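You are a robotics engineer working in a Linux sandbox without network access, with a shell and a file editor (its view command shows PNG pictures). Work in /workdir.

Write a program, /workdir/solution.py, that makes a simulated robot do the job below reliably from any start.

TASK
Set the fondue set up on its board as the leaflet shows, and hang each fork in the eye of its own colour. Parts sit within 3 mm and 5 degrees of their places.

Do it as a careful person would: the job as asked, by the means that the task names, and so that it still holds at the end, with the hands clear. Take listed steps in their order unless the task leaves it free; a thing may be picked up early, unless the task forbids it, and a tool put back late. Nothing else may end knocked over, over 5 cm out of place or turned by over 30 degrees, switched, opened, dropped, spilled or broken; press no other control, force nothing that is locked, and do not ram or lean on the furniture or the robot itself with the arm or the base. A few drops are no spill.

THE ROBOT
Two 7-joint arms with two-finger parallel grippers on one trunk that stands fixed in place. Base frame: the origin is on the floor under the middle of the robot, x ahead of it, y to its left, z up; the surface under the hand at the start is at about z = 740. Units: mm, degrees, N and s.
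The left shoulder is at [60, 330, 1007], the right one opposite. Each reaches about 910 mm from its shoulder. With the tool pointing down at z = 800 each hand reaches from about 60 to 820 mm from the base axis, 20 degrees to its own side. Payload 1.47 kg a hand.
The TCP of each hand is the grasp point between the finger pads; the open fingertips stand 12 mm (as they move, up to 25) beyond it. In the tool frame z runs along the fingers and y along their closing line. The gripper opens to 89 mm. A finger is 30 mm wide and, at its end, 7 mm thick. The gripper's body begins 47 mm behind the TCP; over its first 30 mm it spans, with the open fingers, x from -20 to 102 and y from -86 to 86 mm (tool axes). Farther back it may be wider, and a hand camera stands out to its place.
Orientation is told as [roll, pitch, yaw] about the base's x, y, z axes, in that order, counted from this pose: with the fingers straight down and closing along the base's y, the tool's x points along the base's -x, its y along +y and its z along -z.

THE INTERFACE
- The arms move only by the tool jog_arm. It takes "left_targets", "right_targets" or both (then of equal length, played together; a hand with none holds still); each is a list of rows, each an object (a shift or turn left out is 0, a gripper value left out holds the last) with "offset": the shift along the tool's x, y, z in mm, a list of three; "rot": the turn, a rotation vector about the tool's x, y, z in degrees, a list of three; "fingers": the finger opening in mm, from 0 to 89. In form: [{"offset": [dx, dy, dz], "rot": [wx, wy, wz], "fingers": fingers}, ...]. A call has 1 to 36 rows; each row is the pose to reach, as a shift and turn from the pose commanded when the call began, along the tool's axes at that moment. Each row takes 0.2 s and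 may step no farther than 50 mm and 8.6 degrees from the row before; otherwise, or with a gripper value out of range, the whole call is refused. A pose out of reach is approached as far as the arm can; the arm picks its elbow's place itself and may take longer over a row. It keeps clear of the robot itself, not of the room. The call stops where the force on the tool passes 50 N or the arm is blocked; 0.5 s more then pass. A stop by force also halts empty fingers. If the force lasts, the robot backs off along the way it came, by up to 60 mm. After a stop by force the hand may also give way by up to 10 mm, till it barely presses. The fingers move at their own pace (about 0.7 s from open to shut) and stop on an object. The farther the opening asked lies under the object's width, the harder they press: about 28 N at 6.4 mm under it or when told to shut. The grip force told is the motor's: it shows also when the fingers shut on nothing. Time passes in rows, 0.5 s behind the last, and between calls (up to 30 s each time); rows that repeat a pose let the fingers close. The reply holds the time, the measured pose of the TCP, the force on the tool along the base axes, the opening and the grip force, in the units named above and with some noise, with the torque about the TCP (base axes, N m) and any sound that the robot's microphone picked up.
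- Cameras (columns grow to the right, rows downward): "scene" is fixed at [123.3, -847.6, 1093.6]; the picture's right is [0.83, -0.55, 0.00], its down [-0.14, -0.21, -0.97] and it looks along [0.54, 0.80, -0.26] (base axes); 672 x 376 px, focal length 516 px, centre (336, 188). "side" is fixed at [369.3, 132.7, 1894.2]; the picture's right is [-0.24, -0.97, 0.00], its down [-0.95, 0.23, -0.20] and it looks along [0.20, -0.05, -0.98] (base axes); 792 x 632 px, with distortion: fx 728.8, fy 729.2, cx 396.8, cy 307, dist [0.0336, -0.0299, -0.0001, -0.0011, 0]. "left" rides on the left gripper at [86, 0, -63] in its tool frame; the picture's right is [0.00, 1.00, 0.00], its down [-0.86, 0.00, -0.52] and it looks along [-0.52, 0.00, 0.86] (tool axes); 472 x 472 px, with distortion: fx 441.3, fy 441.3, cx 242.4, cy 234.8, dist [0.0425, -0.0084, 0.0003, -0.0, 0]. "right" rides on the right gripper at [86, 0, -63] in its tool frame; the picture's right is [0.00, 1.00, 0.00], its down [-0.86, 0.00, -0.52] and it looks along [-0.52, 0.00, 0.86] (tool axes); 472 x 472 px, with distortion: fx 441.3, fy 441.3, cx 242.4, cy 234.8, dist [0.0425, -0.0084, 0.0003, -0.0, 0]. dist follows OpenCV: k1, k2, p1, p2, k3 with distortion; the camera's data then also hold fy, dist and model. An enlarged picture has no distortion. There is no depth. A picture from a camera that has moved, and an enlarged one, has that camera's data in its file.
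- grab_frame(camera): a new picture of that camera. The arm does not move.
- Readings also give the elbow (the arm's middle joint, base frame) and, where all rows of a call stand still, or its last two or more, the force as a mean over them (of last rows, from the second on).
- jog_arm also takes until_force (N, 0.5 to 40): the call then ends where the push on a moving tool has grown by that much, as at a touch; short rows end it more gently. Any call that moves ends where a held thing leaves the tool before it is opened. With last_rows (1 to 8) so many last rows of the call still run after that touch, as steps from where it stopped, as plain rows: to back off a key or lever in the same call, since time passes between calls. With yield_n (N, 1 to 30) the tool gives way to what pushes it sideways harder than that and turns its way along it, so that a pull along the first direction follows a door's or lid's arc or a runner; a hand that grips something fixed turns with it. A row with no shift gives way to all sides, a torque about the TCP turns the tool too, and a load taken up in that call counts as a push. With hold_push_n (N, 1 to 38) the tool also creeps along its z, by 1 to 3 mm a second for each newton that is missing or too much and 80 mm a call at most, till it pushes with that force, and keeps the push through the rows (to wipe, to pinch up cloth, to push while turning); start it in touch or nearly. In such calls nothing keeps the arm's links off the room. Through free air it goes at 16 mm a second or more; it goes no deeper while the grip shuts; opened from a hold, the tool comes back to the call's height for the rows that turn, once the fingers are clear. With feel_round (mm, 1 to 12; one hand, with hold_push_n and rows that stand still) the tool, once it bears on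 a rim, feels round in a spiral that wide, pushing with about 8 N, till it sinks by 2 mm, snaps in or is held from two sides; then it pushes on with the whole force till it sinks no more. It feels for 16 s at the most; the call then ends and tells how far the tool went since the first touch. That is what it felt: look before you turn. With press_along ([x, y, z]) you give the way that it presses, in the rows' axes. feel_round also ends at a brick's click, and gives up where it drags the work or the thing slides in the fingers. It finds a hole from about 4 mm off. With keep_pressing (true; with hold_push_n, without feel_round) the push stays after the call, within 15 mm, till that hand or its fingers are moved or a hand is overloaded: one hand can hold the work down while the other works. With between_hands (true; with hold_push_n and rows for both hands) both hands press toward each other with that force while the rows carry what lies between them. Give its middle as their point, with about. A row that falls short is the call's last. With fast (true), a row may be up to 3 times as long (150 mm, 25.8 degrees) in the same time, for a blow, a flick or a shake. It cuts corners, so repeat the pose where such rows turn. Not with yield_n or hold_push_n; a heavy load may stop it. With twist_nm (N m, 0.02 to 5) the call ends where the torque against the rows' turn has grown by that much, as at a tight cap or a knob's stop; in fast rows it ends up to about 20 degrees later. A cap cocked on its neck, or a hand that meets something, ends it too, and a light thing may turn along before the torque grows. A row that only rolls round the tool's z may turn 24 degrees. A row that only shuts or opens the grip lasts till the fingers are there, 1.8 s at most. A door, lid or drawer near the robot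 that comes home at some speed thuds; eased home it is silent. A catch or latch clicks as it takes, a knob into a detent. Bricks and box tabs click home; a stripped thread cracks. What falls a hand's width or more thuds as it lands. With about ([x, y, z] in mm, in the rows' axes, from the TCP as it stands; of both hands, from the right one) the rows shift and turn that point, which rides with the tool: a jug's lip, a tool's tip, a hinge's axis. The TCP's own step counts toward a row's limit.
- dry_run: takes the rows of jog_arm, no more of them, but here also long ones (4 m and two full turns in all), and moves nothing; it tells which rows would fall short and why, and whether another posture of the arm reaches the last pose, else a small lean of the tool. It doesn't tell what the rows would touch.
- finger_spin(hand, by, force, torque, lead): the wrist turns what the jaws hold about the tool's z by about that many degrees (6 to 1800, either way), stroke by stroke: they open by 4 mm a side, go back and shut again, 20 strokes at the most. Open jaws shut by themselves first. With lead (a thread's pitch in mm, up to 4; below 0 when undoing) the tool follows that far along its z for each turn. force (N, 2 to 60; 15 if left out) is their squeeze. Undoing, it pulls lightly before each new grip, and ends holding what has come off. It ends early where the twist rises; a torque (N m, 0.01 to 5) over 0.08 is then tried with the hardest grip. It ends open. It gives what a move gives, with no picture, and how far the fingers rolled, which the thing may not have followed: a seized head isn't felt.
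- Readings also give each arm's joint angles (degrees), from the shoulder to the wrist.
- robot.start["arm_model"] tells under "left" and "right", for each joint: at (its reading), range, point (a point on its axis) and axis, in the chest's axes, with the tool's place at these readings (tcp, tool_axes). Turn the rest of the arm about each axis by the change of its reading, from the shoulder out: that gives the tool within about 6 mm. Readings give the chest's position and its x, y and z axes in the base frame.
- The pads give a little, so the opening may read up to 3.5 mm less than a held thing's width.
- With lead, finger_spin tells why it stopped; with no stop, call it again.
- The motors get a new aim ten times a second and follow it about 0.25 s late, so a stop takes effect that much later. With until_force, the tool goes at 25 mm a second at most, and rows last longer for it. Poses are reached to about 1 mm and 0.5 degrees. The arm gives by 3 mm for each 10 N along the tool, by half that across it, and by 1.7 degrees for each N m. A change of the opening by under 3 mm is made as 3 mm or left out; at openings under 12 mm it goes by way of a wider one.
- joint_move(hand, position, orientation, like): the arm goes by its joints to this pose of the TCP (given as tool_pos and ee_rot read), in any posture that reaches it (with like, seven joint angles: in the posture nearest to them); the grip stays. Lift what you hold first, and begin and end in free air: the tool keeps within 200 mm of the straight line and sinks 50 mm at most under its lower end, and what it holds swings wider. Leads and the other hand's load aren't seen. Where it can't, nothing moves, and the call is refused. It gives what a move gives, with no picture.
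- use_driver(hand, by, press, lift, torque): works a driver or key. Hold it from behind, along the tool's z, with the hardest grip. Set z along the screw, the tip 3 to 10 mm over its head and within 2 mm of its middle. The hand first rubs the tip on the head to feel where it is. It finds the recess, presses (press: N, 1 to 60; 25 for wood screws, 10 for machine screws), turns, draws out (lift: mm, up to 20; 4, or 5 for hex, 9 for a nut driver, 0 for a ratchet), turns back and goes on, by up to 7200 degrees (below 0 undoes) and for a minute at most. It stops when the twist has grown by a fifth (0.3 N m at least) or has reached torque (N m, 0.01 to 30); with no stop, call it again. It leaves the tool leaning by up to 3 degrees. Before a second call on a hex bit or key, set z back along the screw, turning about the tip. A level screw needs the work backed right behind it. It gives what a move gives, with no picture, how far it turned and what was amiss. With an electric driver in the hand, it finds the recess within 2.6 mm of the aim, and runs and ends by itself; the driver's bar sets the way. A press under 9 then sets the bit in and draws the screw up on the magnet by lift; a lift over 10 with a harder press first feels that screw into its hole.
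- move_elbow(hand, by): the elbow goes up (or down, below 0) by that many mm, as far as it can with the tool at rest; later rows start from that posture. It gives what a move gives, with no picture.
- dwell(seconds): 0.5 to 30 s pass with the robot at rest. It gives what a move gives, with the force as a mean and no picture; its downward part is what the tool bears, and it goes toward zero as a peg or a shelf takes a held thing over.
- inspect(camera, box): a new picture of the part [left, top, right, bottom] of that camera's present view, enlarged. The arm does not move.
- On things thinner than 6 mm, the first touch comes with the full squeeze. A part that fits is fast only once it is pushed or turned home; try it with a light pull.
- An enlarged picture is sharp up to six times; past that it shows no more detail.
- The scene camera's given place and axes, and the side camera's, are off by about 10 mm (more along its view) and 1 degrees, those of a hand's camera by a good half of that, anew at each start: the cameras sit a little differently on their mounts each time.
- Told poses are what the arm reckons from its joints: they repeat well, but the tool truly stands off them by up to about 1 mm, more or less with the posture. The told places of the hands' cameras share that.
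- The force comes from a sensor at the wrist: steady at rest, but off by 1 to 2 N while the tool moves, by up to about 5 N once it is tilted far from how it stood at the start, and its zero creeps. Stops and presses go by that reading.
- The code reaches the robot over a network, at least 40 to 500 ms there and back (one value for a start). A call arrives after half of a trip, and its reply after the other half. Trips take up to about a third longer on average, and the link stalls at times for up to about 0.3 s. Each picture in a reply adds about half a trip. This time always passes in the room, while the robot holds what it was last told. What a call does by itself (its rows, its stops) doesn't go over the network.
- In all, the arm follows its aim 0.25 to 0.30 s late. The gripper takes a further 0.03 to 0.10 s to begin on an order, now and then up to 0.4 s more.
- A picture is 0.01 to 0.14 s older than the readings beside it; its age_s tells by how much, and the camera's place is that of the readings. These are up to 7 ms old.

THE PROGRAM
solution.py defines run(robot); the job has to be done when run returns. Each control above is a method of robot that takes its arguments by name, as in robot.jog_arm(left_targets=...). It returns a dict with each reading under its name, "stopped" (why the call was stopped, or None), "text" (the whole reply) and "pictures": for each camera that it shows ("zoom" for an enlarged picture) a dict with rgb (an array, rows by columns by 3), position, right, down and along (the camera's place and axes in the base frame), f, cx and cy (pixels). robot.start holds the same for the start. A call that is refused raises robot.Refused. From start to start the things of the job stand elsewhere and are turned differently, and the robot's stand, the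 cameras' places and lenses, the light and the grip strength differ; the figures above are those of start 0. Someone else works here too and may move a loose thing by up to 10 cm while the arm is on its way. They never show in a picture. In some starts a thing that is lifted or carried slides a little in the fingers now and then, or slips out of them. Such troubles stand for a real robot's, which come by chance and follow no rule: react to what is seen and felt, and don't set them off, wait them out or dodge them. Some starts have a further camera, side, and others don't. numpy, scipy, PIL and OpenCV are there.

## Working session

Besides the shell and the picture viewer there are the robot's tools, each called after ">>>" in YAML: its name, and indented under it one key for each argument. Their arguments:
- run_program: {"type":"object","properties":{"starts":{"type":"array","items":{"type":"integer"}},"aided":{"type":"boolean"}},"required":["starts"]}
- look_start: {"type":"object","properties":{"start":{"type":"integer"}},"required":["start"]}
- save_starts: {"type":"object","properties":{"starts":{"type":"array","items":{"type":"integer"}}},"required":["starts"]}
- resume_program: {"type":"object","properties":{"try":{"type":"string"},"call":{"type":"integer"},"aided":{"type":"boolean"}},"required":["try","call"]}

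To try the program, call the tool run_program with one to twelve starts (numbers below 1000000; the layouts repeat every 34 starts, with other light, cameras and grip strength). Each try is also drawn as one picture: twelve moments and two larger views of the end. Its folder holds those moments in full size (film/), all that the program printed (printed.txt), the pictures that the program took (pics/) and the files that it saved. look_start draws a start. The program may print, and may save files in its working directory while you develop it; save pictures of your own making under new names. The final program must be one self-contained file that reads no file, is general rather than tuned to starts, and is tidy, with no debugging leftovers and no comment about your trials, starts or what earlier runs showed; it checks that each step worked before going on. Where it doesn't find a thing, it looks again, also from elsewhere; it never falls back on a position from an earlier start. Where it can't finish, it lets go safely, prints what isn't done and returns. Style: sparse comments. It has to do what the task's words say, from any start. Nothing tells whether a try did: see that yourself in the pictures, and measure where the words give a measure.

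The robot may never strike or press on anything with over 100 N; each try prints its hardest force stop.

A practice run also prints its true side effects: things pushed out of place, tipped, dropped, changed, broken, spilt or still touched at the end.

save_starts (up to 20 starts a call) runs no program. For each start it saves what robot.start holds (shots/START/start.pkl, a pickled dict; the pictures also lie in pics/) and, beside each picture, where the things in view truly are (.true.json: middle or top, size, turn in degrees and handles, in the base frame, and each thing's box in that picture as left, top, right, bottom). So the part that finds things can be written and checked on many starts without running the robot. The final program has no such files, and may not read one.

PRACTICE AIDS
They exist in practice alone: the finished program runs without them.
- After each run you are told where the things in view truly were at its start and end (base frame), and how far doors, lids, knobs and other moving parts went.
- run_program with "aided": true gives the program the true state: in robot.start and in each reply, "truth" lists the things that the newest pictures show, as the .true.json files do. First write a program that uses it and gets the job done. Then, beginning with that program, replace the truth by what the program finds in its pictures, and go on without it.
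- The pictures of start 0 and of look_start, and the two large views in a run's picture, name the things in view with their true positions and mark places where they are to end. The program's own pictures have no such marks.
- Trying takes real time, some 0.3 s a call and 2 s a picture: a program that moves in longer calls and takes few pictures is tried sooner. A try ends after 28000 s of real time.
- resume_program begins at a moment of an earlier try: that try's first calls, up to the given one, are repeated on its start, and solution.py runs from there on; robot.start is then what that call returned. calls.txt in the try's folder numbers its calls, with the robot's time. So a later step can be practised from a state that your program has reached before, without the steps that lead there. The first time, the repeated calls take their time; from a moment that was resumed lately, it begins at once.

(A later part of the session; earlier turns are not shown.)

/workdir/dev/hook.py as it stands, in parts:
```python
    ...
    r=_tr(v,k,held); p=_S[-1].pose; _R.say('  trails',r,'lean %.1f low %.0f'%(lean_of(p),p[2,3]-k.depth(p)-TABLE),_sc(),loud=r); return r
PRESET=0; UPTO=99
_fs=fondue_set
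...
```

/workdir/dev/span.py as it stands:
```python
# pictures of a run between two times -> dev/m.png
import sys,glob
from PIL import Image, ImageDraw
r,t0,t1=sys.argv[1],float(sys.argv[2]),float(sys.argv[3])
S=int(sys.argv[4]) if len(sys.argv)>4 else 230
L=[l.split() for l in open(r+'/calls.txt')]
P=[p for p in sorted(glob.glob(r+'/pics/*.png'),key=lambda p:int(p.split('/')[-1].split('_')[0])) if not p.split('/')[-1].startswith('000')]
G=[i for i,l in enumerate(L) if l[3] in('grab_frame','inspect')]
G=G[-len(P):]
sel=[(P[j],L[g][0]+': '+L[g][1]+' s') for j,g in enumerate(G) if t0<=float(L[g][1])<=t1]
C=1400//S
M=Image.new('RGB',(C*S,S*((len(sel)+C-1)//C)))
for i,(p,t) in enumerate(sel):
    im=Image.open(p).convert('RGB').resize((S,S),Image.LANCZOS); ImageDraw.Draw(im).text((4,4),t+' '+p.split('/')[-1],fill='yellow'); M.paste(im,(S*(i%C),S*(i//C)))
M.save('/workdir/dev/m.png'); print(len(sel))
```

View /workdir/dev/m.png

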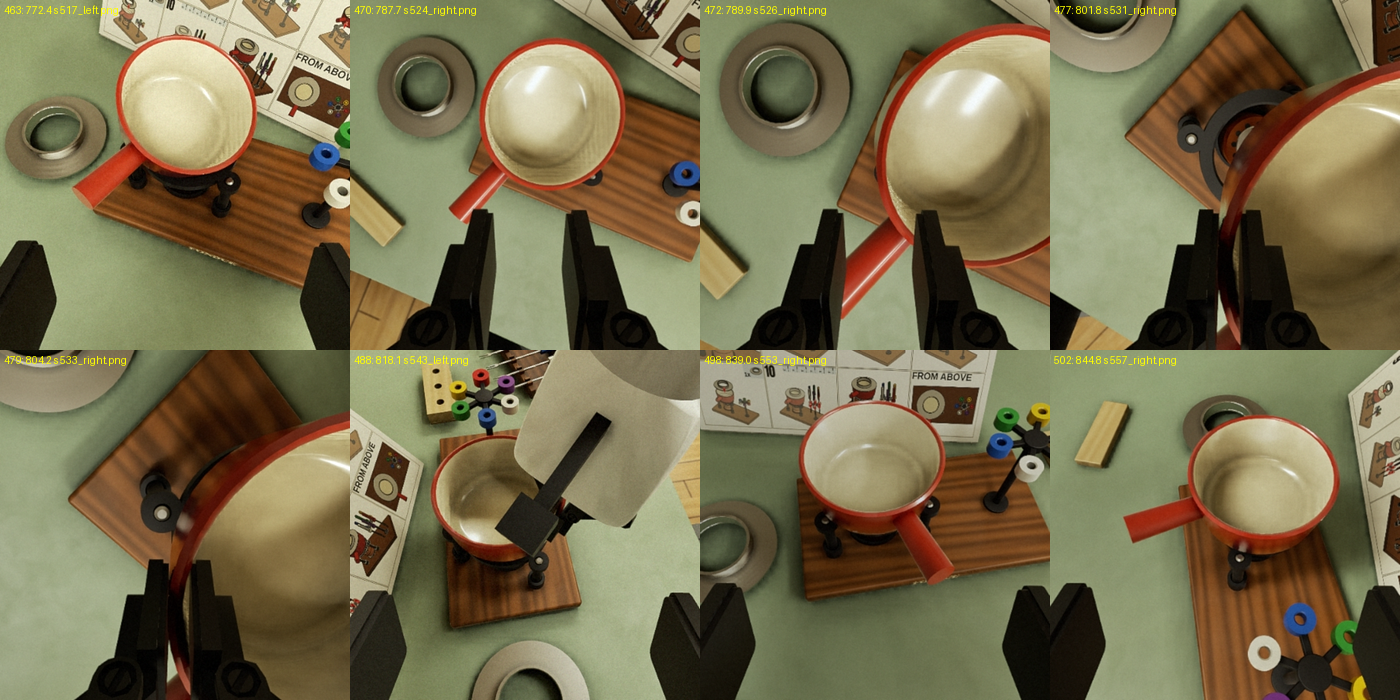

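```bash
cd /workdir && cat src/c_vision.py; grep -n "POT" -A14 src/d_shapes.py | head -60
```

```text
# ---------------------------------------------------------------- vision

CAMERA = shift(86, 0, -63) @ turn("y", -31.11) @ turn("z", 90)
UNSEEN = 0.3  # the score of an edge point that a picture does not show


def ramp(values, zero, one):
    return np.clip((values - zero) / (one - zero), 0, 1)


def sample(image, pixels, mode=cv2.INTER_LINEAR):
    flat = np.float32(pixels).reshape(-1, 2)
    padded = np.resize(flat, (-(-len(flat) // 512) * 512 or 512, 2)).reshape(-1, 512, 2)
    values = cv2.remap(image, padded, None, mode, borderMode=cv2.BORDER_REPLICATE)
    return values.reshape(-1, *image.shape[2:])[:len(flat)].reshape(*pixels.shape[:-1], *image.shape[2:])


def circle(radius, z, count, x=0.0, y=0.0):
    angles = 2 * np.pi * (np.arange(count) + 0.5) / count
    return np.c_[x + radius * np.cos(angles), y + radius * np.sin(angles), np.full(count, z)]


def segment(a, b, count):
    return np.array(a) + np.subtract(b, a) * ((np.arange(count) + 0.5) / count)[:, None]


def flanks(core, along, radius, eye):
    """The two outlines of a round rod with these points and directions of its core."""
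    across = np.cross(along, eye - core)
    share = radius / np.maximum(length(across), radius)[:, None]
    front = core + radius * share * np.cross(unit(across), along)
    return [front + side * radius * np.sqrt(1 - share ** 2) * unit(across) for side in (1, -1)]


@dataclass
class Shape:
    """What a thing looks like, in its own frame."""

    rims: list = field(default_factory=list)  # (radius, z, x, y) of circles about z
    lines: list = field(default_factory=list)  # (from, to)
    tubes: list = field(default_factory=list)  # (inner, outer, low, high, x, y) of solids that hide things
    walls: list = field(default_factory=list)  # (radius, from, to) of cylinders, which are seen in profile
    paint: list = field(default_factory=list)  # (colour, points); the first patch is centred, and leads a search
    reach: float = 0.0  # how far out the features lie that show its turn; 0 if it is round
    period: float = 360.0
    contrast: float = 1.0  # the share of its edges that can be expected to show

    @cached_property
    def bare(self):
        """The same without the table round it."""
        return replace(self, paint=[patch for patch in self.paint if patch[0] != "table"])

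    def joined(self, other, pose):
        """The edges of this shape with those of another that stands upright at the pose."""
        def at(middle):
            return apply(pose, [(*(middle or (0, 0)), 0)])[0, :2]

        up = pose[2, 3]
        return Shape(
            self.rims + [(radius, z + up, *at(middle)) for radius, z, *middle in other.rims],
            self.lines + [apply(pose, line) for line in other.lines],
            self.tubes + [(a, b, low + up, high + up, *at(middle)) for a, b, low, high, *middle in other.tubes],
            self.walls + [(radius, *apply(pose, ends)) for radius, *ends in other.walls],
            reach=self.reach)

    def hides(self, points, eye):
        behind = np.zeros(len(points), bool)
        rays = eye - points
        rise = np.where(np.abs(rays[:, 2]) < 1e-6, 1e-6, rays[:, 2])
        for inner, outer, low, high, *middle in self.tubes:
            ends = np.clip((np.array([[low + 0.3], [high - 0.3]]) - points[:, 2]) / rise, 0, 1)
            near, far = ends.min(0), ends.max(0)
            start, step = points[:, :2] - (middle or (0, 0)), rays[:, :2]
            closest = np.clip(-(start * step).sum(1) / ((step ** 2).sum(1) + 1e-9), near, far)
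            radii = [length(start + step * share[:, None]) for share in (closest, near, far)]
            behind |= (far > near) & (radii[0] < outer - 0.15) & (np.maximum(radii[1], radii[2]) > inner + 0.15)
        return behind

    def outline(self, eye, spacing):
        """Points on the edges that are seen from the eye, and the edges' directions there."""
        lines, points, tangents = list(self.lines), [], []
        for radius, z, *middle in self.rims:
            count = int(np.clip(2 * np.pi * radius / spacing, 12, 120))
            points.append(circle(radius, z, count, *middle))
            tangents.append(np.cross((0, 0, 1), circle(1, 0, count)))
        for radius, *ends in self.walls:
            lines += flanks(np.array(ends), unit(np.subtract(*ends)), radius, eye)
        for a, b in lines:
            way = np.subtract(b, a)
            seen = length(np.cross(way, unit(eye - a)))
            points.append(segment(a, b, int(np.clip(seen / spacing, 1, 30))))
            tangents.append(np.tile(unit(way), (len(points[-1]), 1)))
        points, tangents = np.vstack(points), np.vstack(tangents)
        visible = ~self.hides(points, eye)
        return points[visible], tangents[visible]


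@dataclass
class Balls:
    """An arm, as something that is in the way of a camera."""

    balls: np.ndarray

    def hides(self, points, eye):
        return (segment_gaps(self.balls[:, None, :3], points, eye) < self.balls[:, 3:]).any(0)


@dataclass
class Backdrop:
    """Points on edges behind a thing; what is in line with them cannot be told from them."""

    points: np.ndarray

    def hides(self, points, eye):
        return (unit(points - eye) @ unit(self.points - eye).T).max(1) > np.cos(0.006)


def hidden(points, camera, others):
    """Which points the others, each a (shape, pose), hide from the camera."""
    masks = [other.hides(apply(inverse(pose), points), (inverse(pose) @ camera)[:3, 3]) for other, pose in others]
    return np.any(masks + [np.zeros(len(points), bool)], 0)


class View:
    """One picture of a hand's camera."""

    def __init__(self, picture, hand):
        axes = Rotation.from_matrix(np.transpose([picture[key] for key in ("right", "down", "along")]))
        self.hand, self.gap = hand, hand.gap
        self.tool = frame(hand.pose[:3, 3], axes.as_matrix() @ CAMERA[:3, :3].T)
        self.focus, self.centre = picture["f"], np.float32([picture["cx"], picture["cy"]]) - 0.5
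        self.distortion = picture.get("dist", (0, 0))[:2]
        self.rgb = np.float32(picture["rgb"]) / 255
        self.size = np.float32(self.rgb.shape[1::-1])
        self.lab = cv2.GaussianBlur(cv2.cvtColor(self.rgb, cv2.COLOR_RGB2Lab), (0, 0), 0.8)
        self.maps = {}

    @property
    def camera(self):
        return self.tool @ CAMERA @ self.hand.mount

    def pixels(self, points):
        """Pixels of points in the camera's frame."""
        flat = points[..., :2] / np.maximum(points[..., 2:], 1)
        square = np.minimum(flat[..., :1] ** 2 + flat[..., 1:] ** 2, 1)
        return flat * (self.focus * (1 + square * (self.distortion[0] + self.distortion[1] * square))) + self.centre

    def project(self, points):
        return self.pixels(apply(inverse(self.camera), points))

    def ground(self, pixels, z):
        rays = np.c_[(pixels - self.centre) / self.focus, np.ones(len(pixels))] @ self.camera[:3, :3].T
        return self.camera[:3, 3] + rays * (z - self.camera[2, 3]) / np.minimum(rays[:, 2:], -0.4)

    @property
    def middle(self):
        """The spot of the table in the middle of the picture."""
        return frame(self.ground(self.size[None] / 2, TABLE)[0])

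    def grain(self, pose):
        """Millimetres to a pixel at this pose."""
        return length(pose[:3, 3] - self.camera[:3, 3]) / self.focus

    @property
    def finger_depth(self):
        key = self.hand.mount.tobytes()
        if key not in self.maps:
            self.maps[key] = self.cast_fingers(CAMERA @ self.hand.mount)
        return self.maps[key]

    def cast_fingers(self, mount):
        grid = np.stack(np.meshgrid(*[np.arange(0, n, 2.0) for n in self.size]), -1)
        rays = np.dstack([(grid - self.centre) / self.focus, np.ones(grid.shape[:2])]) @ mount[:3, :3].T
        tip, half, depth = fingertip(self.gap), self.gap / 2, np.full(grid.shape[:2], 1e4, np.float32)
        for side, (thick, end) in itertools.product((1, -1), ((9, tip + 1), (15, tip - 12), (30, tip - 36))):
            corners = np.array([(-16, side * (half - 0.3), -50), (16.5, side * (half + thick), end)])
            hits = (corners[:, None, None] - mount[:3, 3]) / (rays + 1e-9)
            enter, leave = hits.min(0).max(-1), hits.max(0).min(-1)
            depth = np.where((enter < leave) & (enter < depth), np.float32(enter), depth)
        return cv2.erode(depth, np.ones((3, 3)))

    def shows(self, points, pixels):
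        inside = (np.minimum(pixels, self.size - 1 - pixels).min(-1) > 3) & (points[..., 2] > 20)
        return inside & (points[..., 2] < sample(self.finger_depth, pixels / 2, cv2.INTER_NEAREST) + 1)

    @cached_property
    def colours(self):
        rgb = cv2.GaussianBlur(self.rgb, (0, 0), 1) * self.hand.balance
        hue, purity, value = cv2.split(cv2.cvtColor(rgb, cv2.COLOR_RGB2HSV))
        value = value / np.percentile(value[:len(value) * 3 // 5], 60)

        def tint(middle, width, least, most=1.0):
            near = ramp(np.abs(wrap(hue - middle)), 1.4 * width, 0.8 * width) * ramp(value, 0.15, 0.3)
            return near * ramp(purity, least - 0.12, least + 0.05) * ramp(purity, most + 0.13, most)

        maps = {"red": tint(3, 12, 0.52), "yellow": tint(54, 10, 0.68), "green": tint(118, 24, 0.45),
                "blue": tint(216, 24, 0.3), "purple": tint(290, 35, 0.28), "wood": tint(28, 20, 0.33),
                "pale": tint(52, 15, 0.26, 0.55) * ramp(value, 0.5, 0.8), "table": tint(102, 32, 0.16, 0.4),
                "paper": ramp(purity, 0.3, 0.18) * ramp(value, 0.7, 0.95), "dark": ramp(value, 0.62, 0.42),
                "white": ramp(purity, 0.23, 0.16) * ramp(value, 0.85, 1.15)}
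        maps["paper"] *= 1 - maps["table"]
        return {name: np.uint8(255 * values) for name, values in maps.items()}

    def edge_field(self, blur):
        """Edge directions as doubled angles, weighed by contrast."""
        if blur not in self.maps:
            if blur:
                self.maps[blur] = cv2.GaussianBlur(self.edge_field(0), (0, 0), blur) * float(np.hypot(1, blur / 1.8))
            else:
                gx, gy = (cv2.Sobel(self.lab, -1, i, 1 - i, scale=1 / 8) for i in (1, 0))
                power = (gx * gx + gy * gy).sum(-1, keepdims=True) + 2.0 ** 2
                self.maps[0] = np.dstack([(gx * gx - gy * gy).sum(-1), 2 * (gx * gy).sum(-1)]) / power
        return self.maps[blur]

    def facing(self, shape, pose, spacing):
        """The shape's edge points that face this camera, in the shape's frame."""
        return shape.outline((inverse(pose) @ self.camera)[:3, 3], spacing * self.grain(pose))

    def outline(self, shape, pose, others=(), spacing=4.0):
        """The shape's edge points that this picture shows."""
        points, tangents = self.facing(shape, pose, spacing)
        seen = apply(inverse(self.camera) @ pose, points)
        keep = self.shows(seen, self.pixels(seen)) & ~hidden(apply(pose, points), self.camera, others)
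        return points[keep], tangents[keep], keep.sum() / max(len(keep), 1)

    def normals(self, relative, points, tangents):
        seen = apply(relative, points)
        pixels = self.pixels(seen)
        along = unit(self.pixels(seen + 0.2 * tangents @ np.swapaxes(relative[..., :3, :3], -1, -2)) - pixels)
        return seen, pixels, along[..., ::-1] * np.float32((-1, 1))

    def edge_score(self, poses, points, tangents, step=0.0):
        """For each pose: how well the points lie on edges of their own direction, within about the step."""
        if not len(points):
            return np.zeros(len(poses))
        seen, pixels, normal = self.normals(np.float32(inverse(self.camera) @ poses), points, tangents)
        values = sample(self.edge_field(round(0.5 * step / self.grain(poses[len(poses) // 2]))), pixels)
        x, y = normal[..., 0], normal[..., 1]
        agree = np.minimum(values[..., 0] * (x * x - y * y) + values[..., 1] * 2 * x * y, 1)
        return np.where(self.shows(seen, pixels), agree, UNSEEN).mean(-1)

    def evidence(self, shape, pose, others=(), step=0.25, par=UNSEEN):
        """How many edge points bear out the pose, less those that gainsay it; what it hides counts nothing."""
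        points, tangents, _ = self.outline(shape, pose, others)
        return len(points) * (self.edge_score(pose[None], points, tangents, step)[0] - par)

    def paint_scores(self, poses, paint):
        """For each pose and patch of paint: how many of its points have the colour, and how many are shown."""
        relative, hits, counts = np.float32(inverse(self.camera) @ poses), [], []
        for colour, points in paint:
            seen = np.float32(apply(relative, points))
            pixels = self.pixels(seen)
            shown = self.shows(seen, pixels)
            values = sample(self.colours[colour.split()[-1]], pixels) / np.float32(255)
            hits.append(((1 - values if colour.startswith("not") else values) * shown).mean(-1))
            counts.append(shown.mean(-1))
        return np.array(hits), np.array(counts)

    def edge_points(self, relative, points, tangents, window):
        """Where the nearest strong edges cross the points' normals: pixels, normals and weights."""
        _, pixels, normal = self.normals(relative, points, tangents)
        steps = np.arange(-window - 1, window + 1.01, 0.5)
        profiles = sample(self.lab, pixels[:, None] + normal[:, None] * steps[:, None], cv2.INTER_CUBIC)
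        slope, steps = length(profiles[:, 2:] - profiles[:, :-2]), steps[2:-2]
        before, here, after = slope[:, :-2], slope[:, 1:-1], slope[:, 2:]
        merit = np.sqrt(here) * ((here >= after) & (here > before)) * np.exp(-(steps / window) ** 2 * 1.5)
        pick = np.arange(len(points)), merit.argmax(1)
        bend = np.minimum(before[pick] - 2 * here[pick] + after[pick], -1e-6)
        moves = steps[pick[1]] + np.clip(0.25 * (before[pick] - after[pick]) / bend, -0.5, 0.5)
        return pixels + normal * moves[:, None], normal, (merit[pick] > 0) * ramp(here[pick], 1, 6)


def paint_score(views, poses, shape):
    hits, counts = np.sum([view.paint_scores(poses, shape.paint) for view in views], 0)
    return (hits / np.maximum(counts, 0.6)).mean(0)


def adjust(views, shape, arrange, spread, others=(), windows=(4, 2.5, 1.5)):
    """Fits numbers to the edges. arrange(numbers) gives the shape's pose and a correction of the camera."""
    numbers, spread = np.zeros(len(spread)), np.maximum(spread, 1e-4)
    for window in windows:
        pose, correction = arrange(numbers)
        matches = []
        for view in views:
            points, tangents, _ = view.outline(shape, pose, others)
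            if len(points):
                relative = inverse(view.camera @ correction) @ pose
                matches.append((view, points, *view.edge_points(relative, points, tangents, window)))
        if not matches:
            break

        def misses(trial):
            pose, correction = arrange(trial)
            return np.concatenate([((view.pixels(apply(inverse(view.camera @ correction) @ pose, points)) - goal)
                                    * normal).sum(1) for view, points, goal, normal, _ in matches])

        weights = np.concatenate([match[-1] for match in matches])
        for _ in range(4):
            miss = misses(numbers)
            slopes = np.transpose([misses(numbers + 0.01 * axis) - miss for axis in np.eye(len(spread))]) / 0.01
            trust = 0.2 * weights / (1 + (miss / (0.3 * window)) ** 2)
            normal_matrix = slopes.T @ (slopes * trust[:, None]) + np.diag(spread ** -2.0)
            numbers = numbers - np.linalg.solve(normal_matrix, slopes.T @ (trust * miss) + numbers / spread ** 2)
    return numbers


@dataclass
class Sighting:
    pose: np.ndarray
    edges: float
    paint: float
    share: float

    @property
    def quality(self):
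        return (self.edges + self.paint) / 2 * min(1, 0.4 + self.share)


def swings(pivot, pose, sixes):
    """The pose moved by each of the sixes, in the pivot's frame."""
    return pivot @ nudge(sixes) @ inverse(pivot) @ pose


def refine(views, shape, pose, spread, pivot, others=()):
    six = adjust(views, shape, lambda six: (swings(pivot, pose, six), np.eye(4)), spread, others)
    return swings(pivot, pose, six)


def judge(view, shape, pose, others=()):
    points, tangents, share = view.outline(shape, pose, others)
    edges = view.edge_score(pose[None], points, tangents)[0] / shape.contrast
    if not shape.paint:
        return Sighting(pose, edges, 1.0, share)
    hits, counts = view.paint_scores(pose[None], shape.paint)
    return Sighting(pose, edges, hits.sum() / max(counts.sum(), 0.5), share)


def track(view, shape, pose, span, spread, pivot=None, others=(), lever=None):
    """The best pose within the span of the given one, fitted as freely as the spread allows."""
    pivot = shift(*pose[:3, 3]) if pivot is None else pivot
    span = np.array(span, float)
    scale = np.r_[1, 1, 1, np.full(3, np.radians(1) * (lever or shape.reach or 1))]
    step = max(1.2 * view.grain(pose), (np.prod((2 * span * scale)[span > 0]) / 2500) ** (1 / max(1, (span > 0).sum())))
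    while span.any():
        points, tangents, _ = view.outline(shape, pose, others)
        thin = max(1, len(points) // 90)
        counts = np.ceil(span * scale / step).astype(int)
        sixes = np.array(list(itertools.product(*[np.linspace(-s, s, 2 * n + 1) for s, n in zip(span, counts)])))
        poses = swings(pivot, pose, sixes)
        scores = view.edge_score(poses, points[::thin], tangents[::thin], step)
        if shape.paint:
            scores = scores + 0.5 * paint_score([view], poses, shape)
        pose = poses[(scores - 0.03 * length(sixes / np.maximum(span, 1e-6))).argmax()]
        span, step = (span > 0) * 1.5 * step / scale * (step > 2.5 * view.grain(pose)), step / 3
    return judge(view, shape, refine([view], shape, pose, spread, pivot, others), others)


def level(shape, distance, angle, rise=0.0):
    return np.array([distance, distance, rise, 0, 0, angle if shape.reach else 0])


def search(view, shape, rest, count, taken=()):
    """Sightings of the shape anywhere outside the taken prisms; rest is how it would lie at x = y = 0."""
    height = apply(rest, shape.paint[0][1])[:, 2].mean()
    corners = view.ground(np.array([(0, 0), (0, 1), (1, 0), (1, 1)]) * view.size, height)[:, :2]
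    low, high = corners.min(0), corners.max(0)
    step = max(2.0, np.sqrt(np.prod(high - low)) / 170)
    grid = np.stack(np.meshgrid(*[np.arange(a, b, step) for a, b in zip(low, high)]), -1).reshape(-1, 2)
    grid = grid[room_gaps(np.c_[grid, np.full(len(grid), rest[2, 3] + 5)], 0, taken) > 3]
    places = np.tile(np.eye(4), (len(grid), 1, 1))
    places[:, :2, 3] = grid
    places = places[view.paint_scores(places @ rest, shape.paint[:1])[0][0] > 0.3]
    if not len(places):
        return []
    places = places[::len(places) // 6000 + 1]
    turns = np.array([turn("z", yaw) @ rest for yaw in np.arange(0, shape.period if shape.reach else 1, 12)])
    poses = (places[:, None] @ turns).reshape(-1, 4, 4)
    scores = np.concatenate([paint_score([view], poses[i:i + 8000], shape) for i in range(0, len(poses), 8000)])
    best = np.argsort(-scores)[:4000]
    points, tangents = shape.outline(apply(inverse(rest), [(0, 0, TABLE + 2000)])[0], 3.0)
    thin = max(1, len(points) // 60)
    poses = poses[best]
    scores = scores[best] + 0.7 * view.edge_score(poses, points[::thin], tangents[::thin], step)
    sightings = []
    while len(sightings) < count and scores.max() > 0.5:
        pose = poses[scores.argmax()]
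        sightings.append(track(view, shape, pose, level(shape, 6, 8), level(shape, 5, 5)))
        alike = np.abs(poses[:, :3, :3] - pose[:3, :3]).max((1, 2)) < 0.7
        scores[(length(poses[:, :2, 3] - pose[:2, 3]) < 18) & alike] = 0
    return sightings


def locate(views, shape, pose, centre, rise, others):
    """Fits a pose to views from several sides, free in all ways; rise is how far up the first view's ray it may be."""
    random, pivot = np.random.default_rng(0), shift(z=centre)
    ray = (views[0].camera - pose @ pivot)[:3, 3]
    poses = np.tile(pose, (9000, 1, 1))
    poses[:, :3, 3] += np.outer(rise * (random.exponential(size=len(poses)) - 0.3), ray / ray[2])
    for step, swing in ((7, 24), (5, 12), (3, 6), (1.5, 3)):
        sixes = random.normal(size=(len(poses), 6)) * np.repeat((step, swing), 3) * random.random((len(poses), 1))
        poses = poses @ pivot @ nudge(sixes) @ inverse(pivot)
        scores = 0.7 * paint_score(views, poses, shape) - np.maximum(0, TABLE + 3 - (poses @ pivot)[:, 2, 3]) / 20
        for view in views:
            points, tangents = view.facing(shape, pose, 5)
            thin = max(1, len(points) // 45)
            scores += view.edge_score(poses, points[::thin], tangents[::thin], step) / len(views)
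        poses = np.repeat(poses[np.argsort(-scores)[:20]], 150, 0)
        pose = poses[0]
    return refine(views, shape, pose, (3, 3, 3, 3, 3, 3), pose @ pivot, others)


def agreement(views, shape, pose, others=()):
    """How well all the pictures together bear out the shape at this pose."""
    outlines = [(view, *view.outline(shape, pose, others)) for view in views]
    shown = [(view.edge_score(pose[None], points, tangents, 3)[0], len(points), share)
             for view, points, tangents, share in outlines if share > 0.3]
    if not shown:
        return Sighting(pose, 0.0, 0.0, 0.0)
    edges, weights, shares = np.transpose(shown)
    paint = paint_score(views, pose[None], shape)[0]
    return Sighting(pose, np.average(edges, weights=weights) / shape.contrast, paint, shares.sum())


def best_painted(views, shape, pose, stages, least_x=0.0):
    """The level pose near this one whose paint agrees best, and how well; a stage is (spans, steps) in x, y and yaw."""
    for spans, steps in stages:
        grid = itertools.product(*[np.arange(-span, span + 1, step) for span, step in zip(spans, steps)])
        poses = swings(pose, pose, np.array([(x, y, 0, 0, 0, yaw) for x, y, yaw in grid], float))
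        poses[:, 0, 3] = np.maximum(poses[:, 0, 3], least_x)
        scores = np.concatenate([paint_score(views, poses[i:i + 8000], shape) for i in range(0, len(poses), 8000)])
        pose = poses[scores.argmax()]
    return pose, scores.max()


def viewpoint(target, attitude, distance):
    """The pose of a tool with this attitude that has the target in plain view of its camera."""
    return frame(target, attitude[:3, :3]) @ frame(-apply(CAMERA, [(0, -0.1 * distance, distance)])[0])


def white_balance(view):
    """Gains that give the table, which fills most of the view, its usual green."""
    middle = np.median(view.rgb[:280].reshape(-1, 3), 0)
    return np.float32(np.clip(np.array([0.86, 1, 0.72]) * middle[1] / middle, 0.8, 1.25))


def table_edge(views):
    """The x of the nearest line that lies mostly on the table."""
    lines = np.array([shift(x, 0, TABLE) for x in range(200, 480, 4)])
    paint = [("table", segment((0, -500, 0), (0, 500, 0), 50))]
    hits, counts = np.sum([view.paint_scores(lines, paint) for view in views], 0)[:, 0]
    return lines[np.argmax(hits > 0.5 * counts + 0.05), 0, 3]


def calibrate(views, shape, poses, guess):
    """The correction of the camera's mount and the shape's pose that agree with all views; also the misfit."""
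    spread = np.array([8, 8, 8, 0.8, 0.8, 0.8, 20, 20, 3])
    points = [view.outline(shape, pose, spacing=12)[0] for view, pose in zip(views, poses)]
    goals = [view.project(apply(pose, own)) for view, pose, own in zip(views, poses, points)]

    def arrange(numbers):
        return guess @ standing(numbers[6], numbers[7], 0, numbers[8]), nudge(numbers[:6])

    def misses(numbers):
        pose, correction = arrange(numbers)
        return np.concatenate([view.pixels(apply(inverse(view.camera @ correction) @ pose, own)) - goal
                               for view, own, goal in zip(views, points, goals)]).ravel()

    rough = least_squares(lambda x: np.r_[0.1 * misses(x), x / spread], np.zeros(9), diff_step=1e-3).x
    fine = adjust(views, shape, lambda x: arrange(rough + x), spread, windows=(4, 3, 2, 1.5, 1.5))
    return (*arrange(rough + fine), np.sqrt(np.mean(misses(rough) ** 2)))


def squint(views, distance):
    """A turn of the camera about what it sees at this distance that centres it between the open fingers."""
    asides = []
    for view in map(copy, views):
        view.maps = {view.hand.mount.tobytes(): np.full_like(view.finger_depth, 1e4)}
        pose = track(view, FINGERTIPS, view.tool, (4, 4, 4, 0, 0, 0), (4, 4, 4, 0, 0, 0)).pose
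        asides.append((inverse(view.tool) @ pose)[1, 3])
    return shift(z=distance) @ turn("y", np.degrees(np.median(asides) / (distance - 130))) @ shift(z=-distance)
84:POT = Shape(
85-    rims=[(66.1, 66), (61.7, 65.5), (60, 19.5)],
86-    tubes=[(0, 59.3, 21, 65.5), (61.9, 65, 62, 66)] + [(0, r - 1.5, z - 6, z + 8, x, 0) for r, x, _, z in HANDLE[:-1]],
87-    walls=[((a[0] + b[0]) / 2, a[1:], b[1:]) for a, b in zip(HANDLE[::3], HANDLE[3::3])],
88-    paint=[("not table", discs(66, 25, 56)), ("table", discs(40, 88, count=12)),
89-           ("red", np.vstack([HANDLE[1:-1, 1:] + (0, y, 4) for y in (4, -4)]))],
90-    reach=100)
91-GUARD = Shape(
92-    rims=[(68.1, 11.2), (39.5, 26), (36, 26)], tubes=[(36.3, 39.3, 10, 26), (36.3, 67.8, 10, 12)],
93-    paint=[("not table", discs(12, 46, 62)), ("table", discs(2, 78, count=12)), ("not wood", discs(12, 54))])
94-
95-
96-def octagon(width, z):
97-    return circle(width / 2 / np.cos(np.pi / 8), z, 8)
98-
```

```bash
cd /workdir && python dev/span.py runs/044_start638 684 790 280
```

```text
13
```

View /workdir/dev/m.png

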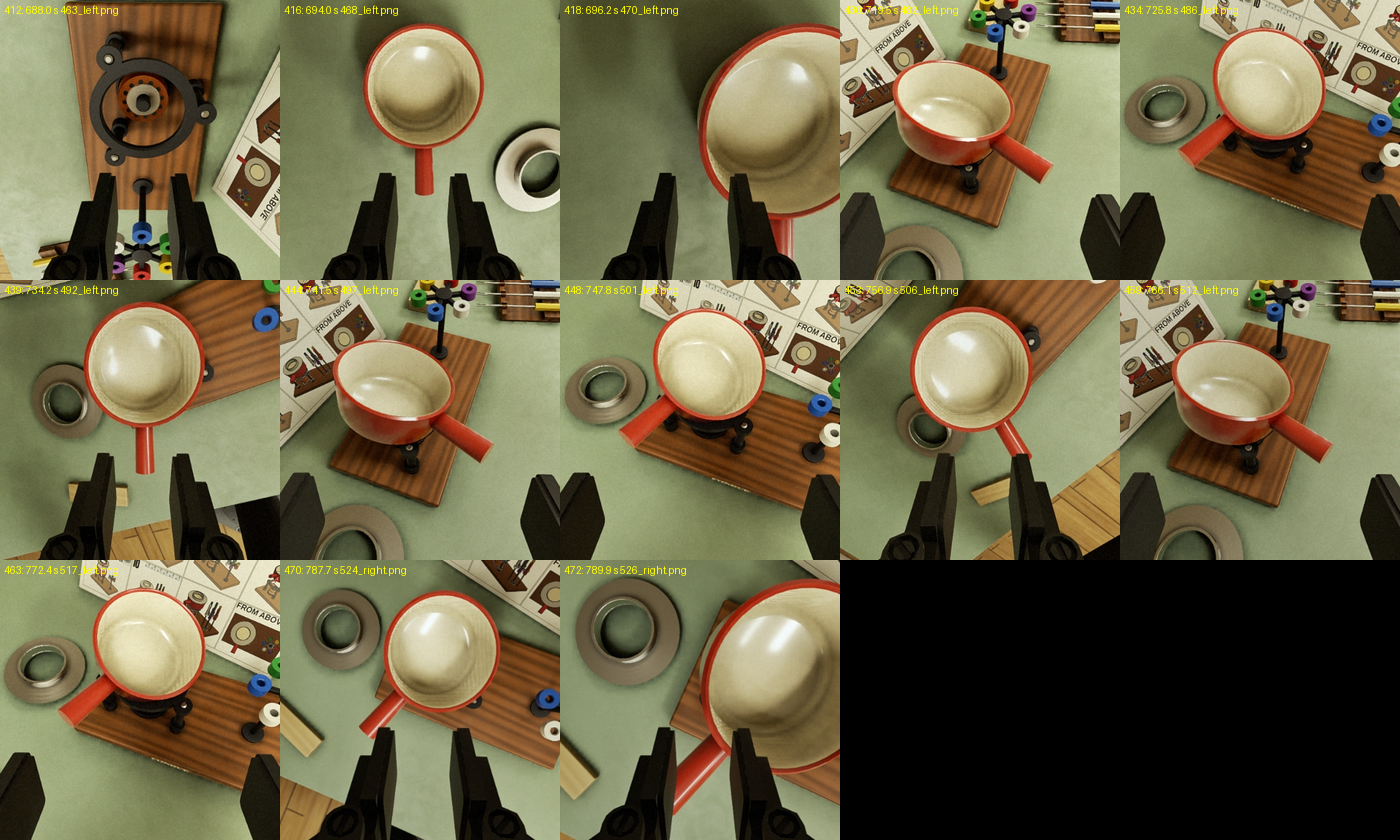

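```bash
cd /workdir && sed -i 's/^PRESET=0; UPTO=99/PRESET=8; UPTO=9/' dev/hook.py && ./build.sh dev && sed -n '420,430p' runs/044_start638/calls.txt && cat src/b_arm.py
```

```text
420 700.8 s jog_arm
421 701.9 s jog_arm
422 706.9 s jog_arm
423 709.5 s jog_arm
424 711.0 s dwell
425 712.0 s jog_arm
426 713.4 s jog_arm
427 716.7 s joint_move
428 718.1 s jog_arm
429 719.4 s jog_arm
430 719.5 s grab_frame

# ---------------------------------------------------------------- arms

FINGERS_DOWN = np.diag([-1.0, 1.0, -1.0])
AMPLE = 30.0  # a margin beyond this earns a plan nothing more
FINGER_BALLS = 12


def fingertip(opening):
    """How far the fingertips stand beyond the TCP."""
    return np.interp(opening, (0, 12, 30, 47, 60, 75, 89), (24.1, 24.8, 24.4, 23.1, 20.8, 17.1, 12.4))


def tool_balls(opening):
    """Balls (x, y, z, radius) that cover the gripper; the fingers' come first."""
    tip, half = fingertip(opening), opening / 2
    finger = ((11.5, 3.5, 4, 4), (8, 7, 21, 8), (6, 11, 42, 11))
    balls = [(i * x, j * (half + y), tip - z, r) for x, y, z, r in finger for i in (1, -1) for j in (1, -1)]
    balls += [(0, j * (30 + 0.42 * opening), -62, 21) for j in (1, -1)]
    balls += [(0, 0, -68, 22), (0, 28, -105, 38), (0, -28, -105, 38), (-42, 0, -100, 30),
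              (88, 0, -66, 22), (56, 0, -98, 16), (0, 0, -165, 48), (0, 0, -240, 52)]
    return np.array(balls)


def prism(pose, top, radius=0.0, half=(0.0, 0.0), lean=0.0):
    """An obstacle that rises from the table: a rounded rectangle, which may lean along its x."""
    return np.array([pose[0, 3], pose[1, 3], np.radians(yaw_of(pose)), *half, radius, top, lean])


def rod(a, b, radius, top):
    way = (b - a)[:2]
    return np.array([*(a + b)[:2] / 2, np.arctan2(way[1], way[0]), length(way) / 2, 0, radius, top, 0])


def grown(obstacles, wider, higher=0.0):
    return [obstacle + (0, 0, 0, 0, 0, wider, higher, 0) for obstacle in obstacles]


def room_gaps(centres, radii, obstacles):
    x, y, z = np.moveaxis(centres.astype(np.float32), -1, 0)
    gaps = np.full(x.shape, 500, np.float32)
    for cx, cy, yaw, half_x, half_y, radius, top, lean in np.float32(obstacles):
        c, s, dx, dy = np.cos(yaw), np.sin(yaw), x - cx, y - cy
        u = np.abs(c * dx + s * dy - lean * (np.minimum(z, top) - TABLE)) - half_x
        v = np.abs(c * dy - s * dx) - half_y
        side = np.hypot(np.maximum(u, 0), np.maximum(v, 0)) - radius
        gaps = np.minimum(gaps, np.hypot(np.maximum(side, 0), np.maximum(z - top, 0)))
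    return gaps - radii


def tool_gap(poses, opening, obstacles):
    """Clearance of the gripper. The fingers are meant to come near things, and so count less."""
    balls = tool_balls(opening)
    centres = apply(poses, balls[:, :3])
    gaps = room_gaps(centres, balls[:, 3], obstacles)
    body = np.minimum(gaps, centres[..., 2] - balls[:, 3] - TABLE)[..., FINGER_BALLS:]
    return np.minimum(4 * gaps[..., :FINGER_BALLS].min(-1), 1.5 * body.min(-1))


def segment_gaps(points, a, b):
    along = np.clip(((points - a) * (b - a)).sum(-1) / ((b - a) ** 2).sum(-1), 0, 1)
    return length(points - a - along[..., None] * (b - a))


class Chain:
    """The joints of one arm; every method takes a batch of postures (radians)."""

    def __init__(self, model, chest):
        self.zero = np.radians(model["at"])
        self.low, self.high = np.radians(model["range"]).T
        self.points = apply(chest, model["point"])
        self.axes = unit(np.array(model["axis"]) @ chest[:3, :3].T)
        self.tool = chest @ frame(model["tcp"], Rotation.from_matrix(np.transpose(model["tool_axes"])).as_matrix())
        self.skews = [np.cross(np.eye(3), axis) for axis in self.axes]

    def forward(self, q):
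        spin, move = np.tile(np.eye(3), (len(q), 1, 1)), np.zeros((len(q), 3))
        axes, joints = np.zeros((2, len(q), 7, 3))
        for i, skew in enumerate(self.skews):
            axes[:, i], joints[:, i] = spin @ self.axes[i], spin @ self.points[i] + move
            angle = (q[:, i] - self.zero[i])[:, None, None]
            spin = spin @ (np.eye(3) + np.sin(angle) * skew + (1 - np.cos(angle)) * (skew @ skew))
            move = joints[:, i] - spin @ self.points[i]
        poses = np.tile(np.eye(4), (len(q), 1, 1))
        poses[:, :3, :3], poses[:, :3, 3] = spin @ self.tool[:3, :3], spin @ self.tool[:3, 3] + move
        jacobians = np.concatenate([np.cross(axes, poses[:, None, :3, 3] - joints) / 1000, axes], 2)
        return poses, np.swapaxes(jacobians, 1, 2), joints

    def solve(self, q, goals, steps):
        """Least joint motion towards the goals, which is also how the arm follows rows."""
        for _ in range(steps):
            poses, jac, _ = self.forward(q)
            spins = goals[..., :3, :3] @ np.swapaxes(poses[:, :3, :3], 1, 2)
            error = np.c_[(goals[..., :3, 3] - poses[:, :3, 3]) / 1000, Rotation.from_matrix(spins).as_rotvec()]
            back = np.swapaxes(jac, 1, 2)
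            step = (back @ np.linalg.solve(jac @ back + 1e-5 * np.eye(6), error[..., None]))[..., 0]
            q = np.clip(q + step / np.maximum(1, np.abs(step).max(1, keepdims=True) / 0.5), self.low, self.high)
        return q, length(error) < 2e-3

    def limb_balls(self, joints):
        elbow, wrist = joints[:, 3:4], joints[:, 4:5]
        shares = np.array([0, 0.3, 0.55, 0.8, 1])[:, None]
        return elbow + (wrist - elbow) * shares, np.array([62, 70, 60, 45, 50.0])

    def own_gap(self, poses, joints, balls):
        """Clearance of the wrist, the gripper and its load from the rest of this arm."""
        limbs, radii = self.limb_balls(joints)
        centres = np.concatenate([apply(poses, balls[:, :3]), limbs[:, 3:]], 1)
        radii = np.r_[balls[:, 3], radii[3:]]
        shoulder = joints[:, :1]
        foot = segment_gaps(centres, shoulder - (0, 0, 300), shoulder) - radii - 68
        upper = segment_gaps(centres, shoulder, joints[:, 2:3]) - radii - 55
        fore = segment_gaps(centres, joints[:, 3:4], joints[:, 4:5]) - radii - 42
        fore = fore[:, :-2][:, balls[:, 2] > -150]
        return np.minimum(np.minimum(foot, upper).min(1), fore.min(1))

    def margin(self, q, opening, obstacles):
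        poses, jac, joints = self.forward(q)
        limits = np.degrees(np.minimum(q - self.low, self.high - q).min(1))
        ease = np.sqrt(np.abs(np.linalg.eigvalsh(jac @ np.swapaxes(jac, 1, 2))[:, 0]))
        limbs, radii = self.limb_balls(joints)
        room = room_gaps(limbs, radii, obstacles).min(1)
        above = (limbs[..., 2] - radii).min(1) - TABLE - 80
        own = self.own_gap(poses, joints, tool_balls(opening))
        return np.min([2.5 * limits, 450 * ease, room - 10, above, own], 0)


@dataclass
class Plan:
    hand: "Hand"
    choice: object
    posture: np.ndarray
    margin: float = 0.0
    score: float = 0.0


class Hand:
    """One arm with its gripper and camera."""

    def __init__(self, robot, readings, name):
        self.robot, self.readings, self.name = robot, readings, name
        self.side = 1 if name == "left" else -1
        chest = frame(readings["chest position"], np.transpose(readings["chest axes"]))
        self.chain = Chain(readings["arm_model"][name], chest)
        self.shoulder = self.chain.points[0]
        self.aim = self.pose
        self.opening = self.gap
        self.width = 0.0  # of what it is meant to hold
        self.mount = np.eye(4)
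        self.balance = np.ones(3, np.float32)
        self.other = None

    @property
    def pose(self):
        spin = Rotation.from_euler("xyz", self.readings[f"{self.name}_ee_rot"], degrees=True).as_matrix()
        return frame(self.readings[f"{self.name}_tool_pos"], spin @ FINGERS_DOWN)

    @property
    def posture(self):
        return np.radians(self.readings[f"{self.name}_joint angles"])

    @property
    def gap(self):
        return self.readings[f"{self.name}_finger_gap"]

    @property
    def busy(self):
        return self.opening == 0

    @property
    def pinches(self):
        return self.busy and self.gap > 1.5

    @property
    def holds(self):
        return self.pinches and abs(self.gap - self.width) < 4.5

    def bearing(self, pose):
        return np.degrees(np.arctan2(pose[1, 3] - self.shoulder[1], pose[0, 3] - self.shoulder[0]))

    def call(self, control, **arguments):
        try:
            reply = getattr(self.robot, control)(**arguments)
        except self.robot.Refused as refusal:
            raise Setback(f"{control} was refused: {refusal}") from None
        self.readings.update({key: value for key, value in reply.items() if key.startswith(("left_", "right_"))})
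        return reply

    def follow(self, poses, **options):
        """Runs through the poses; gives why it stopped, or None."""
        size = 36 if options else 22
        for first in range(0, len(poses), size):
            batch = poses[first:first + size]
            sixes = [as_six(inverse(self.aim) @ pose) for pose in batch]
            rows = [{"offset": six[:3].tolist(), "rot": six[3:].tolist()} for six in sixes]
            stopped = self.call("jog_arm", **{f"{self.name}_targets": rows}, **options)["stopped"]
            self.aim = batch[-1]
            if stopped:
                self.aim = self.pose
                return stopped
        return None

    def move(self, *goals, pace=40.0):
        """Straight moves through free air."""
        poses = [self.aim]
        for goal in goals:
            distance, angle = apart(poses[-1], goal)
            count = int(1.3 * max(distance / pace, angle / min(8, pace / 4))) + 1
            shares = np.arange(1, count + 1) / count
            poses += list(between(poses[-1], goal, shares - 0.045 * np.sin(2 * np.pi * shares)))
        stopped = self.follow(poses[1:] + [poses[-1]] * 2)
        distance, angle = apart(self.pose, goals[-1])
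        if stopped:
            raise Setback(stopped)
        if distance > 6 or angle > 3:
            self.aim = self.pose
            raise OutOfReach(f"the {self.name} hand fell short by {distance:.0f} mm and {angle:.0f} degrees")
        self.aim = between(self.aim, self.pose, [0.3])[0]

    def feel(self, goal, force, pace=2.0):
        """A slow straight move that ends at a touch; tells whether it touched."""
        distance, angle = apart(self.aim, goal)
        count = int(max(distance / pace, angle / 2)) + 1
        poses = list(between(self.aim, goal, np.arange(1, count + 1) / count))
        return self.follow(poses + [goal] * 2, until_force=force) is not None

    def look(self, box=None):
        if box is None:
            return View(self.call("grab_frame", camera=self.name)["pictures"][self.name], self)
        return View(self.call("inspect", camera=self.name, box=box)["pictures"]["zoom"], self)

    def fingers(self, opening):
        self.opening = float(np.clip(opening, 0, 89))
        self.call("jog_arm", **{f"{self.name}_targets": [{"fingers": self.opening}]})

    def seeds(self, goals):
        """Postures from which to search for each goal: the elbow swung both ways, the wrist both ways."""
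        bearings = np.arctan2(goals[:, 1, 3] - self.shoulder[1], goals[:, 0, 3] - self.shoulder[0])
        rolls = bearings - np.arctan2(goals[:, 1, 0], goals[:, 0, 0])
        shapes = [(-0.9 * swing, -0.2, swing, 1.9, flip, 1.1 if flip == 0 else -0.8, flip)
                  for swing in (0, 0.6, -0.6, 1.3, -1.3) for flip in (0, 2.6, -2.6)]
        q = np.tile(shapes, (len(goals), 1, 1))
        q[..., 0] += bearings[:, None]
        q[..., 6] = wrap(q[..., 6] + rolls[:, None], 2 * np.pi)
        return np.concatenate([np.clip(q, self.chain.low, self.chain.high),
                               np.tile(self.posture, (len(goals), 1, 1))], 1)

    def rate(self, paths, opening, obstacles):
        """For each path of poses: the best posture to begin with, and the least margin along it."""
        seeds = self.seeds(paths[:, 0])
        owner = np.repeat(np.arange(len(paths)), seeds.shape[1])
        first, reached = self.chain.solve(seeds.reshape(-1, 7), paths[owner, 0], 16)
        q, margins = first.copy(), np.where(reached, AMPLE, -1.0)
        for step in range(paths.shape[1]):
            live = margins > 0
            if not live.any():
                break
            q[live], reached = self.chain.solve(q[live], paths[owner[live], step], 4)
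            here = np.where(reached, self.chain.margin(q[live], opening, obstacles), -1)
            margins[live] = np.minimum(margins[live], here)
        detour = length(first - self.posture) + 2 * np.abs(first[:, 2]) + np.abs(first[:, 4])
        best = (margins - 0.8 * detour).reshape(len(paths), -1).argmax(1) + np.arange(len(paths)) * seeds.shape[1]
        return first[best], margins[best], 0.8 * detour[best]

    def way_gap(self, q, load, obstacles, brink):
        poses, _, joints = self.chain.forward(q)
        balls = np.vstack([tool_balls(max(self.opening, self.gap)), load])
        limbs, radii = self.chain.limb_balls(joints)
        centres, radii = np.concatenate([apply(poses, balls[:, :3]), limbs], 1), np.r_[balls[:, 3], radii]
        room = np.minimum(room_gaps(centres, radii, obstacles), centres[..., 2] - radii - TABLE - 60)
        headroom = np.maximum(1330 - centres[..., 2], 620 - centres[..., 0]) + 60 - radii
        other = (length(centres[:, :, None] - self.other.balls()[:, :3]) - self.other.balls()[:, 3]).min(2) - radii
        over = apply(poses, load[:, :3])[..., 0].min(1, initial=1000) - brink
        return np.min([*np.min([room, headroom, other], 2), over, self.chain.own_gap(poses, joints, balls) + 20], 0)

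    def balls(self):
        poses, _, joints = self.chain.forward(self.posture[None])
        tool, (limbs, radii) = tool_balls(89)[FINGER_BALLS - 4:], self.chain.limb_balls(joints)
        return np.vstack([np.c_[apply(poses[0], tool[:, :3]), tool[:, 3]], np.c_[limbs[0], radii],
                          np.r_[self.shoulder, 80], np.r_[joints[0, :3:2].mean(0), 70]])

    def prisms(self):
        """What the other arm has to keep out of; an arm that is not busy will make way."""
        limbs = [prism(shift(x, y), z + radius, radius) for x, y, z, radius in self.balls()] if self.busy else []
        return limbs + [prism(frame(self.shoulder), self.shoulder[2] + 200, 110)]

    def way_up(self, q, *surroundings):
        """How far the tool has to rise from this posture to be in free air, and the posture there."""
        lifts = np.arange(0, 161, 20)
        goals = np.array([shift(z=lift) for lift in lifts]) @ self.chain.forward(q[None])[0]
        postures, reached = self.chain.solve(np.tile(q, (len(lifts), 1)), goals, 8)
        merits = np.minimum(self.way_gap(postures, *surroundings), 35) - lifts / 20
        best = (merits - 1000 * ~reached).argmax()
        return lifts[best], postures[best]

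    def travel(self, goal, obstacles, load=np.zeros((0, 4)), brink=0.0):
        """Goes by the joints, round the obstacles, to a posture or the free air over it; loads stay over the table."""
        lift = self.way_up(self.posture, load, obstacles, brink)[0]
        if lift:
            with suppress(OutOfReach):
                self.move(shift(z=lift) @ self.aim)
        start, goal, shares = self.posture, self.way_up(goal, load, obstacles, brink)[1], np.linspace(0, 1, 13)[:, None]
        wanted = min(40, self.way_gap(np.array([start, goal]), load, obstacles, brink).min() - 4)
        random = np.random.default_rng(0)
        routes = []
        for spread in (0, 0.25, 0.5, 0.8):
            vias = (start + goal) / 2 + spread * random.normal(size=(90 if spread else 1, 7))
            vias = np.clip(vias, self.chain.low + 0.1, self.chain.high - 0.1)[:, None]
            ways = np.concatenate([start + (vias - start) * shares, vias + (goal - vias) * shares[1:]], 1)
            gaps = self.way_gap(ways.reshape(-1, 7), load, obstacles, brink).reshape(len(ways), -1).min(1)
            lengths = length(np.diff(ways, axis=1)).sum(1)
            routes += [(min(gap, wanted), -far, way) for gap, far, way in zip(gaps, lengths, ways)]
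            gap, _, way = max(routes, key=lambda route: route[:2])
            if gap >= wanted:
                break
        if gap < min(15, wanted):
            raise OutOfReach(f"the {self.name} arm has no free way")
        self.hop(way)

    def hop(self, way):
        poses = self.chain.forward(way)[0]
        line = np.linspace(0, 1, len(way))[:, None]
        straight = np.abs(way - way[0] - (way[-1] - way[0]) * line).max() < 0.03
        bulge = segment_gaps(poses[:, :3, 3], poses[0, :3, 3], poses[-1, :3, 3] + 0.01).max()
        sag = min(poses[0, 2, 3], poses[-1, 2, 3]) - poses[:, 2, 3].min()
        if len(way) < 3 or (straight and bulge < 90 and sag < 25):
            angles = Rotation.from_matrix(poses[-1, :3, :3] @ FINGERS_DOWN).as_euler("xyz", degrees=True)
            try:
                stopped = self.call("joint_move", hand=self.name, position=poses[-1, :3, 3].tolist(),
                                    orientation=angles.tolist(), like=np.degrees(way[-1]).tolist())["stopped"]
            except Setback:
                if len(way) < 3:
                    return self.move(poses[-1])
            else:
                self.aim = self.pose if stopped else poses[-1]
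                if stopped:
                    raise Setback(stopped)
                return
        self.hop(way[:len(way) // 2 + 1])
        self.hop(way[len(way) // 2:])


def worth(margin):
    return np.minimum(margin, AMPLE) - 2 * np.maximum(0, 10 - margin)


def choose(options, steps, opening, obstacles):
    """The best plan among options (cost, hand, choice, key poses); None if none will do."""
    best = None
    for hand in dict.fromkeys(option[1] for option in options):
        own = [option for option in options if option[1] is hand]
        keys = np.array([option[3] for option in own])
        stretch = length(apply(keys, [(0, 0, -247)])[..., 0, :] - hand.shoulder).max(1)
        near = np.flatnonzero(stretch < 712)
        if not len(near):
            continue
        keys = keys[near]
        legs = [between(keys[:, i], keys[:, i + 1], np.arange(1, n + 1) / n) for i, n in enumerate(steps)]
        paths = np.concatenate([keys[:, :1]] + legs, 1)
        around = obstacles + hand.other.prisms()
        gaps = tool_gap(paths, opening, around).min(1)
        costs = np.array([own[i][0] for i in near])
        hopes = worth(gaps) + worth((716 - stretch[near]) * 1.2) - costs
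        order = [i for i in np.argsort(-hopes, kind="stable") if gaps[i] > 2]
        for first in range(0, min(len(order), 320), 40):
            batch = order[first:first + 40]
            if best and best.score + 6 >= hopes[batch[0]]:
                break
            postures, margins, detours = hand.rate(paths[batch], opening, around)
            for i, posture, margin, detour in zip(batch, postures, margins, detours):
                score = worth(gaps[i]) + worth(margin) - costs[i] - detour
                if margin > 2 and (best is None or score > best.score):
                    best = Plan(hand, own[near[i]][2], posture, min(margin, gaps[i]), score)
    return best
```

>>> resume_program:
  try: "044_start638"
  call: 426
  aided: true

```text
start 638: the program ran to its end; ended at 805 s after 66 calls; force stops 0; side effects: none; picture: runs/045_start638/film.png
truly, at the start (base frame, mm): fondue board middle [660.0, 0.0, 812.0], turned -90.0 degrees; stove leg middle [738.0, -231.0, 785.0], turned -87.0 degrees; stove leg middle [739.0, -271.0, 785.0], turned -87.0 degrees; stove leg middle [741.0, -311.0, 785.0], turned -87.0 degrees; burner bowl middle [484.0, -44.0, 753.0], turned 174.0 degrees; fuel tin middle [467.0, 65.0, 756.0], turned 106.0 degrees; burner cover middle [455.0, -161.0, 747.0], turned -80.0 degrees; burner snuffer middle [862.0, -267.0, 752.0], turned 128.0 degrees; stove ring middle [483.0, 273.0, 756.0], turned -111.0 degrees; fondue pot middle [719.0, 455.0, 775.0], turned -78.0 degrees; splash guard middle [660.0, 253.0, 753.0], turned -97.0 degrees; red fondue fork middle [569.0, -368.0, 761.0], turned -73.0 degrees; yellow fondue fork middle [540.0, -270.0, 761.0], turned -73.0 degrees; green fondue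 fork middle [589.0, -433.0, 761.0], turned -73.0 degrees; blue fondue fork middle [559.0, -335.0, 761.0], turned -73.0 degrees; white fondue fork middle [549.0, -302.0, 761.0], turned -73.0 degrees
truly, at the end (base frame, mm): fondue board middle [660.0, 0.0, 812.0], turned -90.0 degrees; stove leg middle [737.0, -231.0, 785.0], turned -76.0 degrees; stove leg middle [630.0, 114.0, 800.0], turned -54.0 degrees; stove leg middle [849.0, -239.0, 746.0], turned -99.0 degrees; burner bowl middle [659.0, 61.0, 773.0], turned 140.0 degrees; fuel tin middle [658.0, 60.0, 780.0], turned 114.0 degrees; burner cover middle [657.0, 59.0, 793.0], turned -55.0 degrees; burner snuffer middle [657.0, 58.0, 806.0], turned 130.0 degrees; stove ring middle [665.0, 64.0, 801.0], turned -97.0 degrees; fondue pot middle [734.0, 12.0, 796.0], turned -104.0 degrees; splash guard middle [660.0, 253.0, 753.0], turned -97.0 degrees; red fondue fork middle [569.0, -368.0, 761.0], turned -73.0 degrees; yellow fondue fork middle [540.0, -270.0, 761.0], turned -73.0 degrees; green fondue fork middle [589.0, -433.0, 761.0], turned -73.0 degrees; blue fondue fork middle [559.0, -335.0, 761.0], turned -73.0 degrees; white fondue fork middle [549.0, -302.0, 761.0], turned -73.0 degrees
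[64]   SETBACK board in calibrate: the right camera's views of the board disagre 
Stopped: the right camera's views of the board disagree
Not done: everything
rss 478 time 805
```

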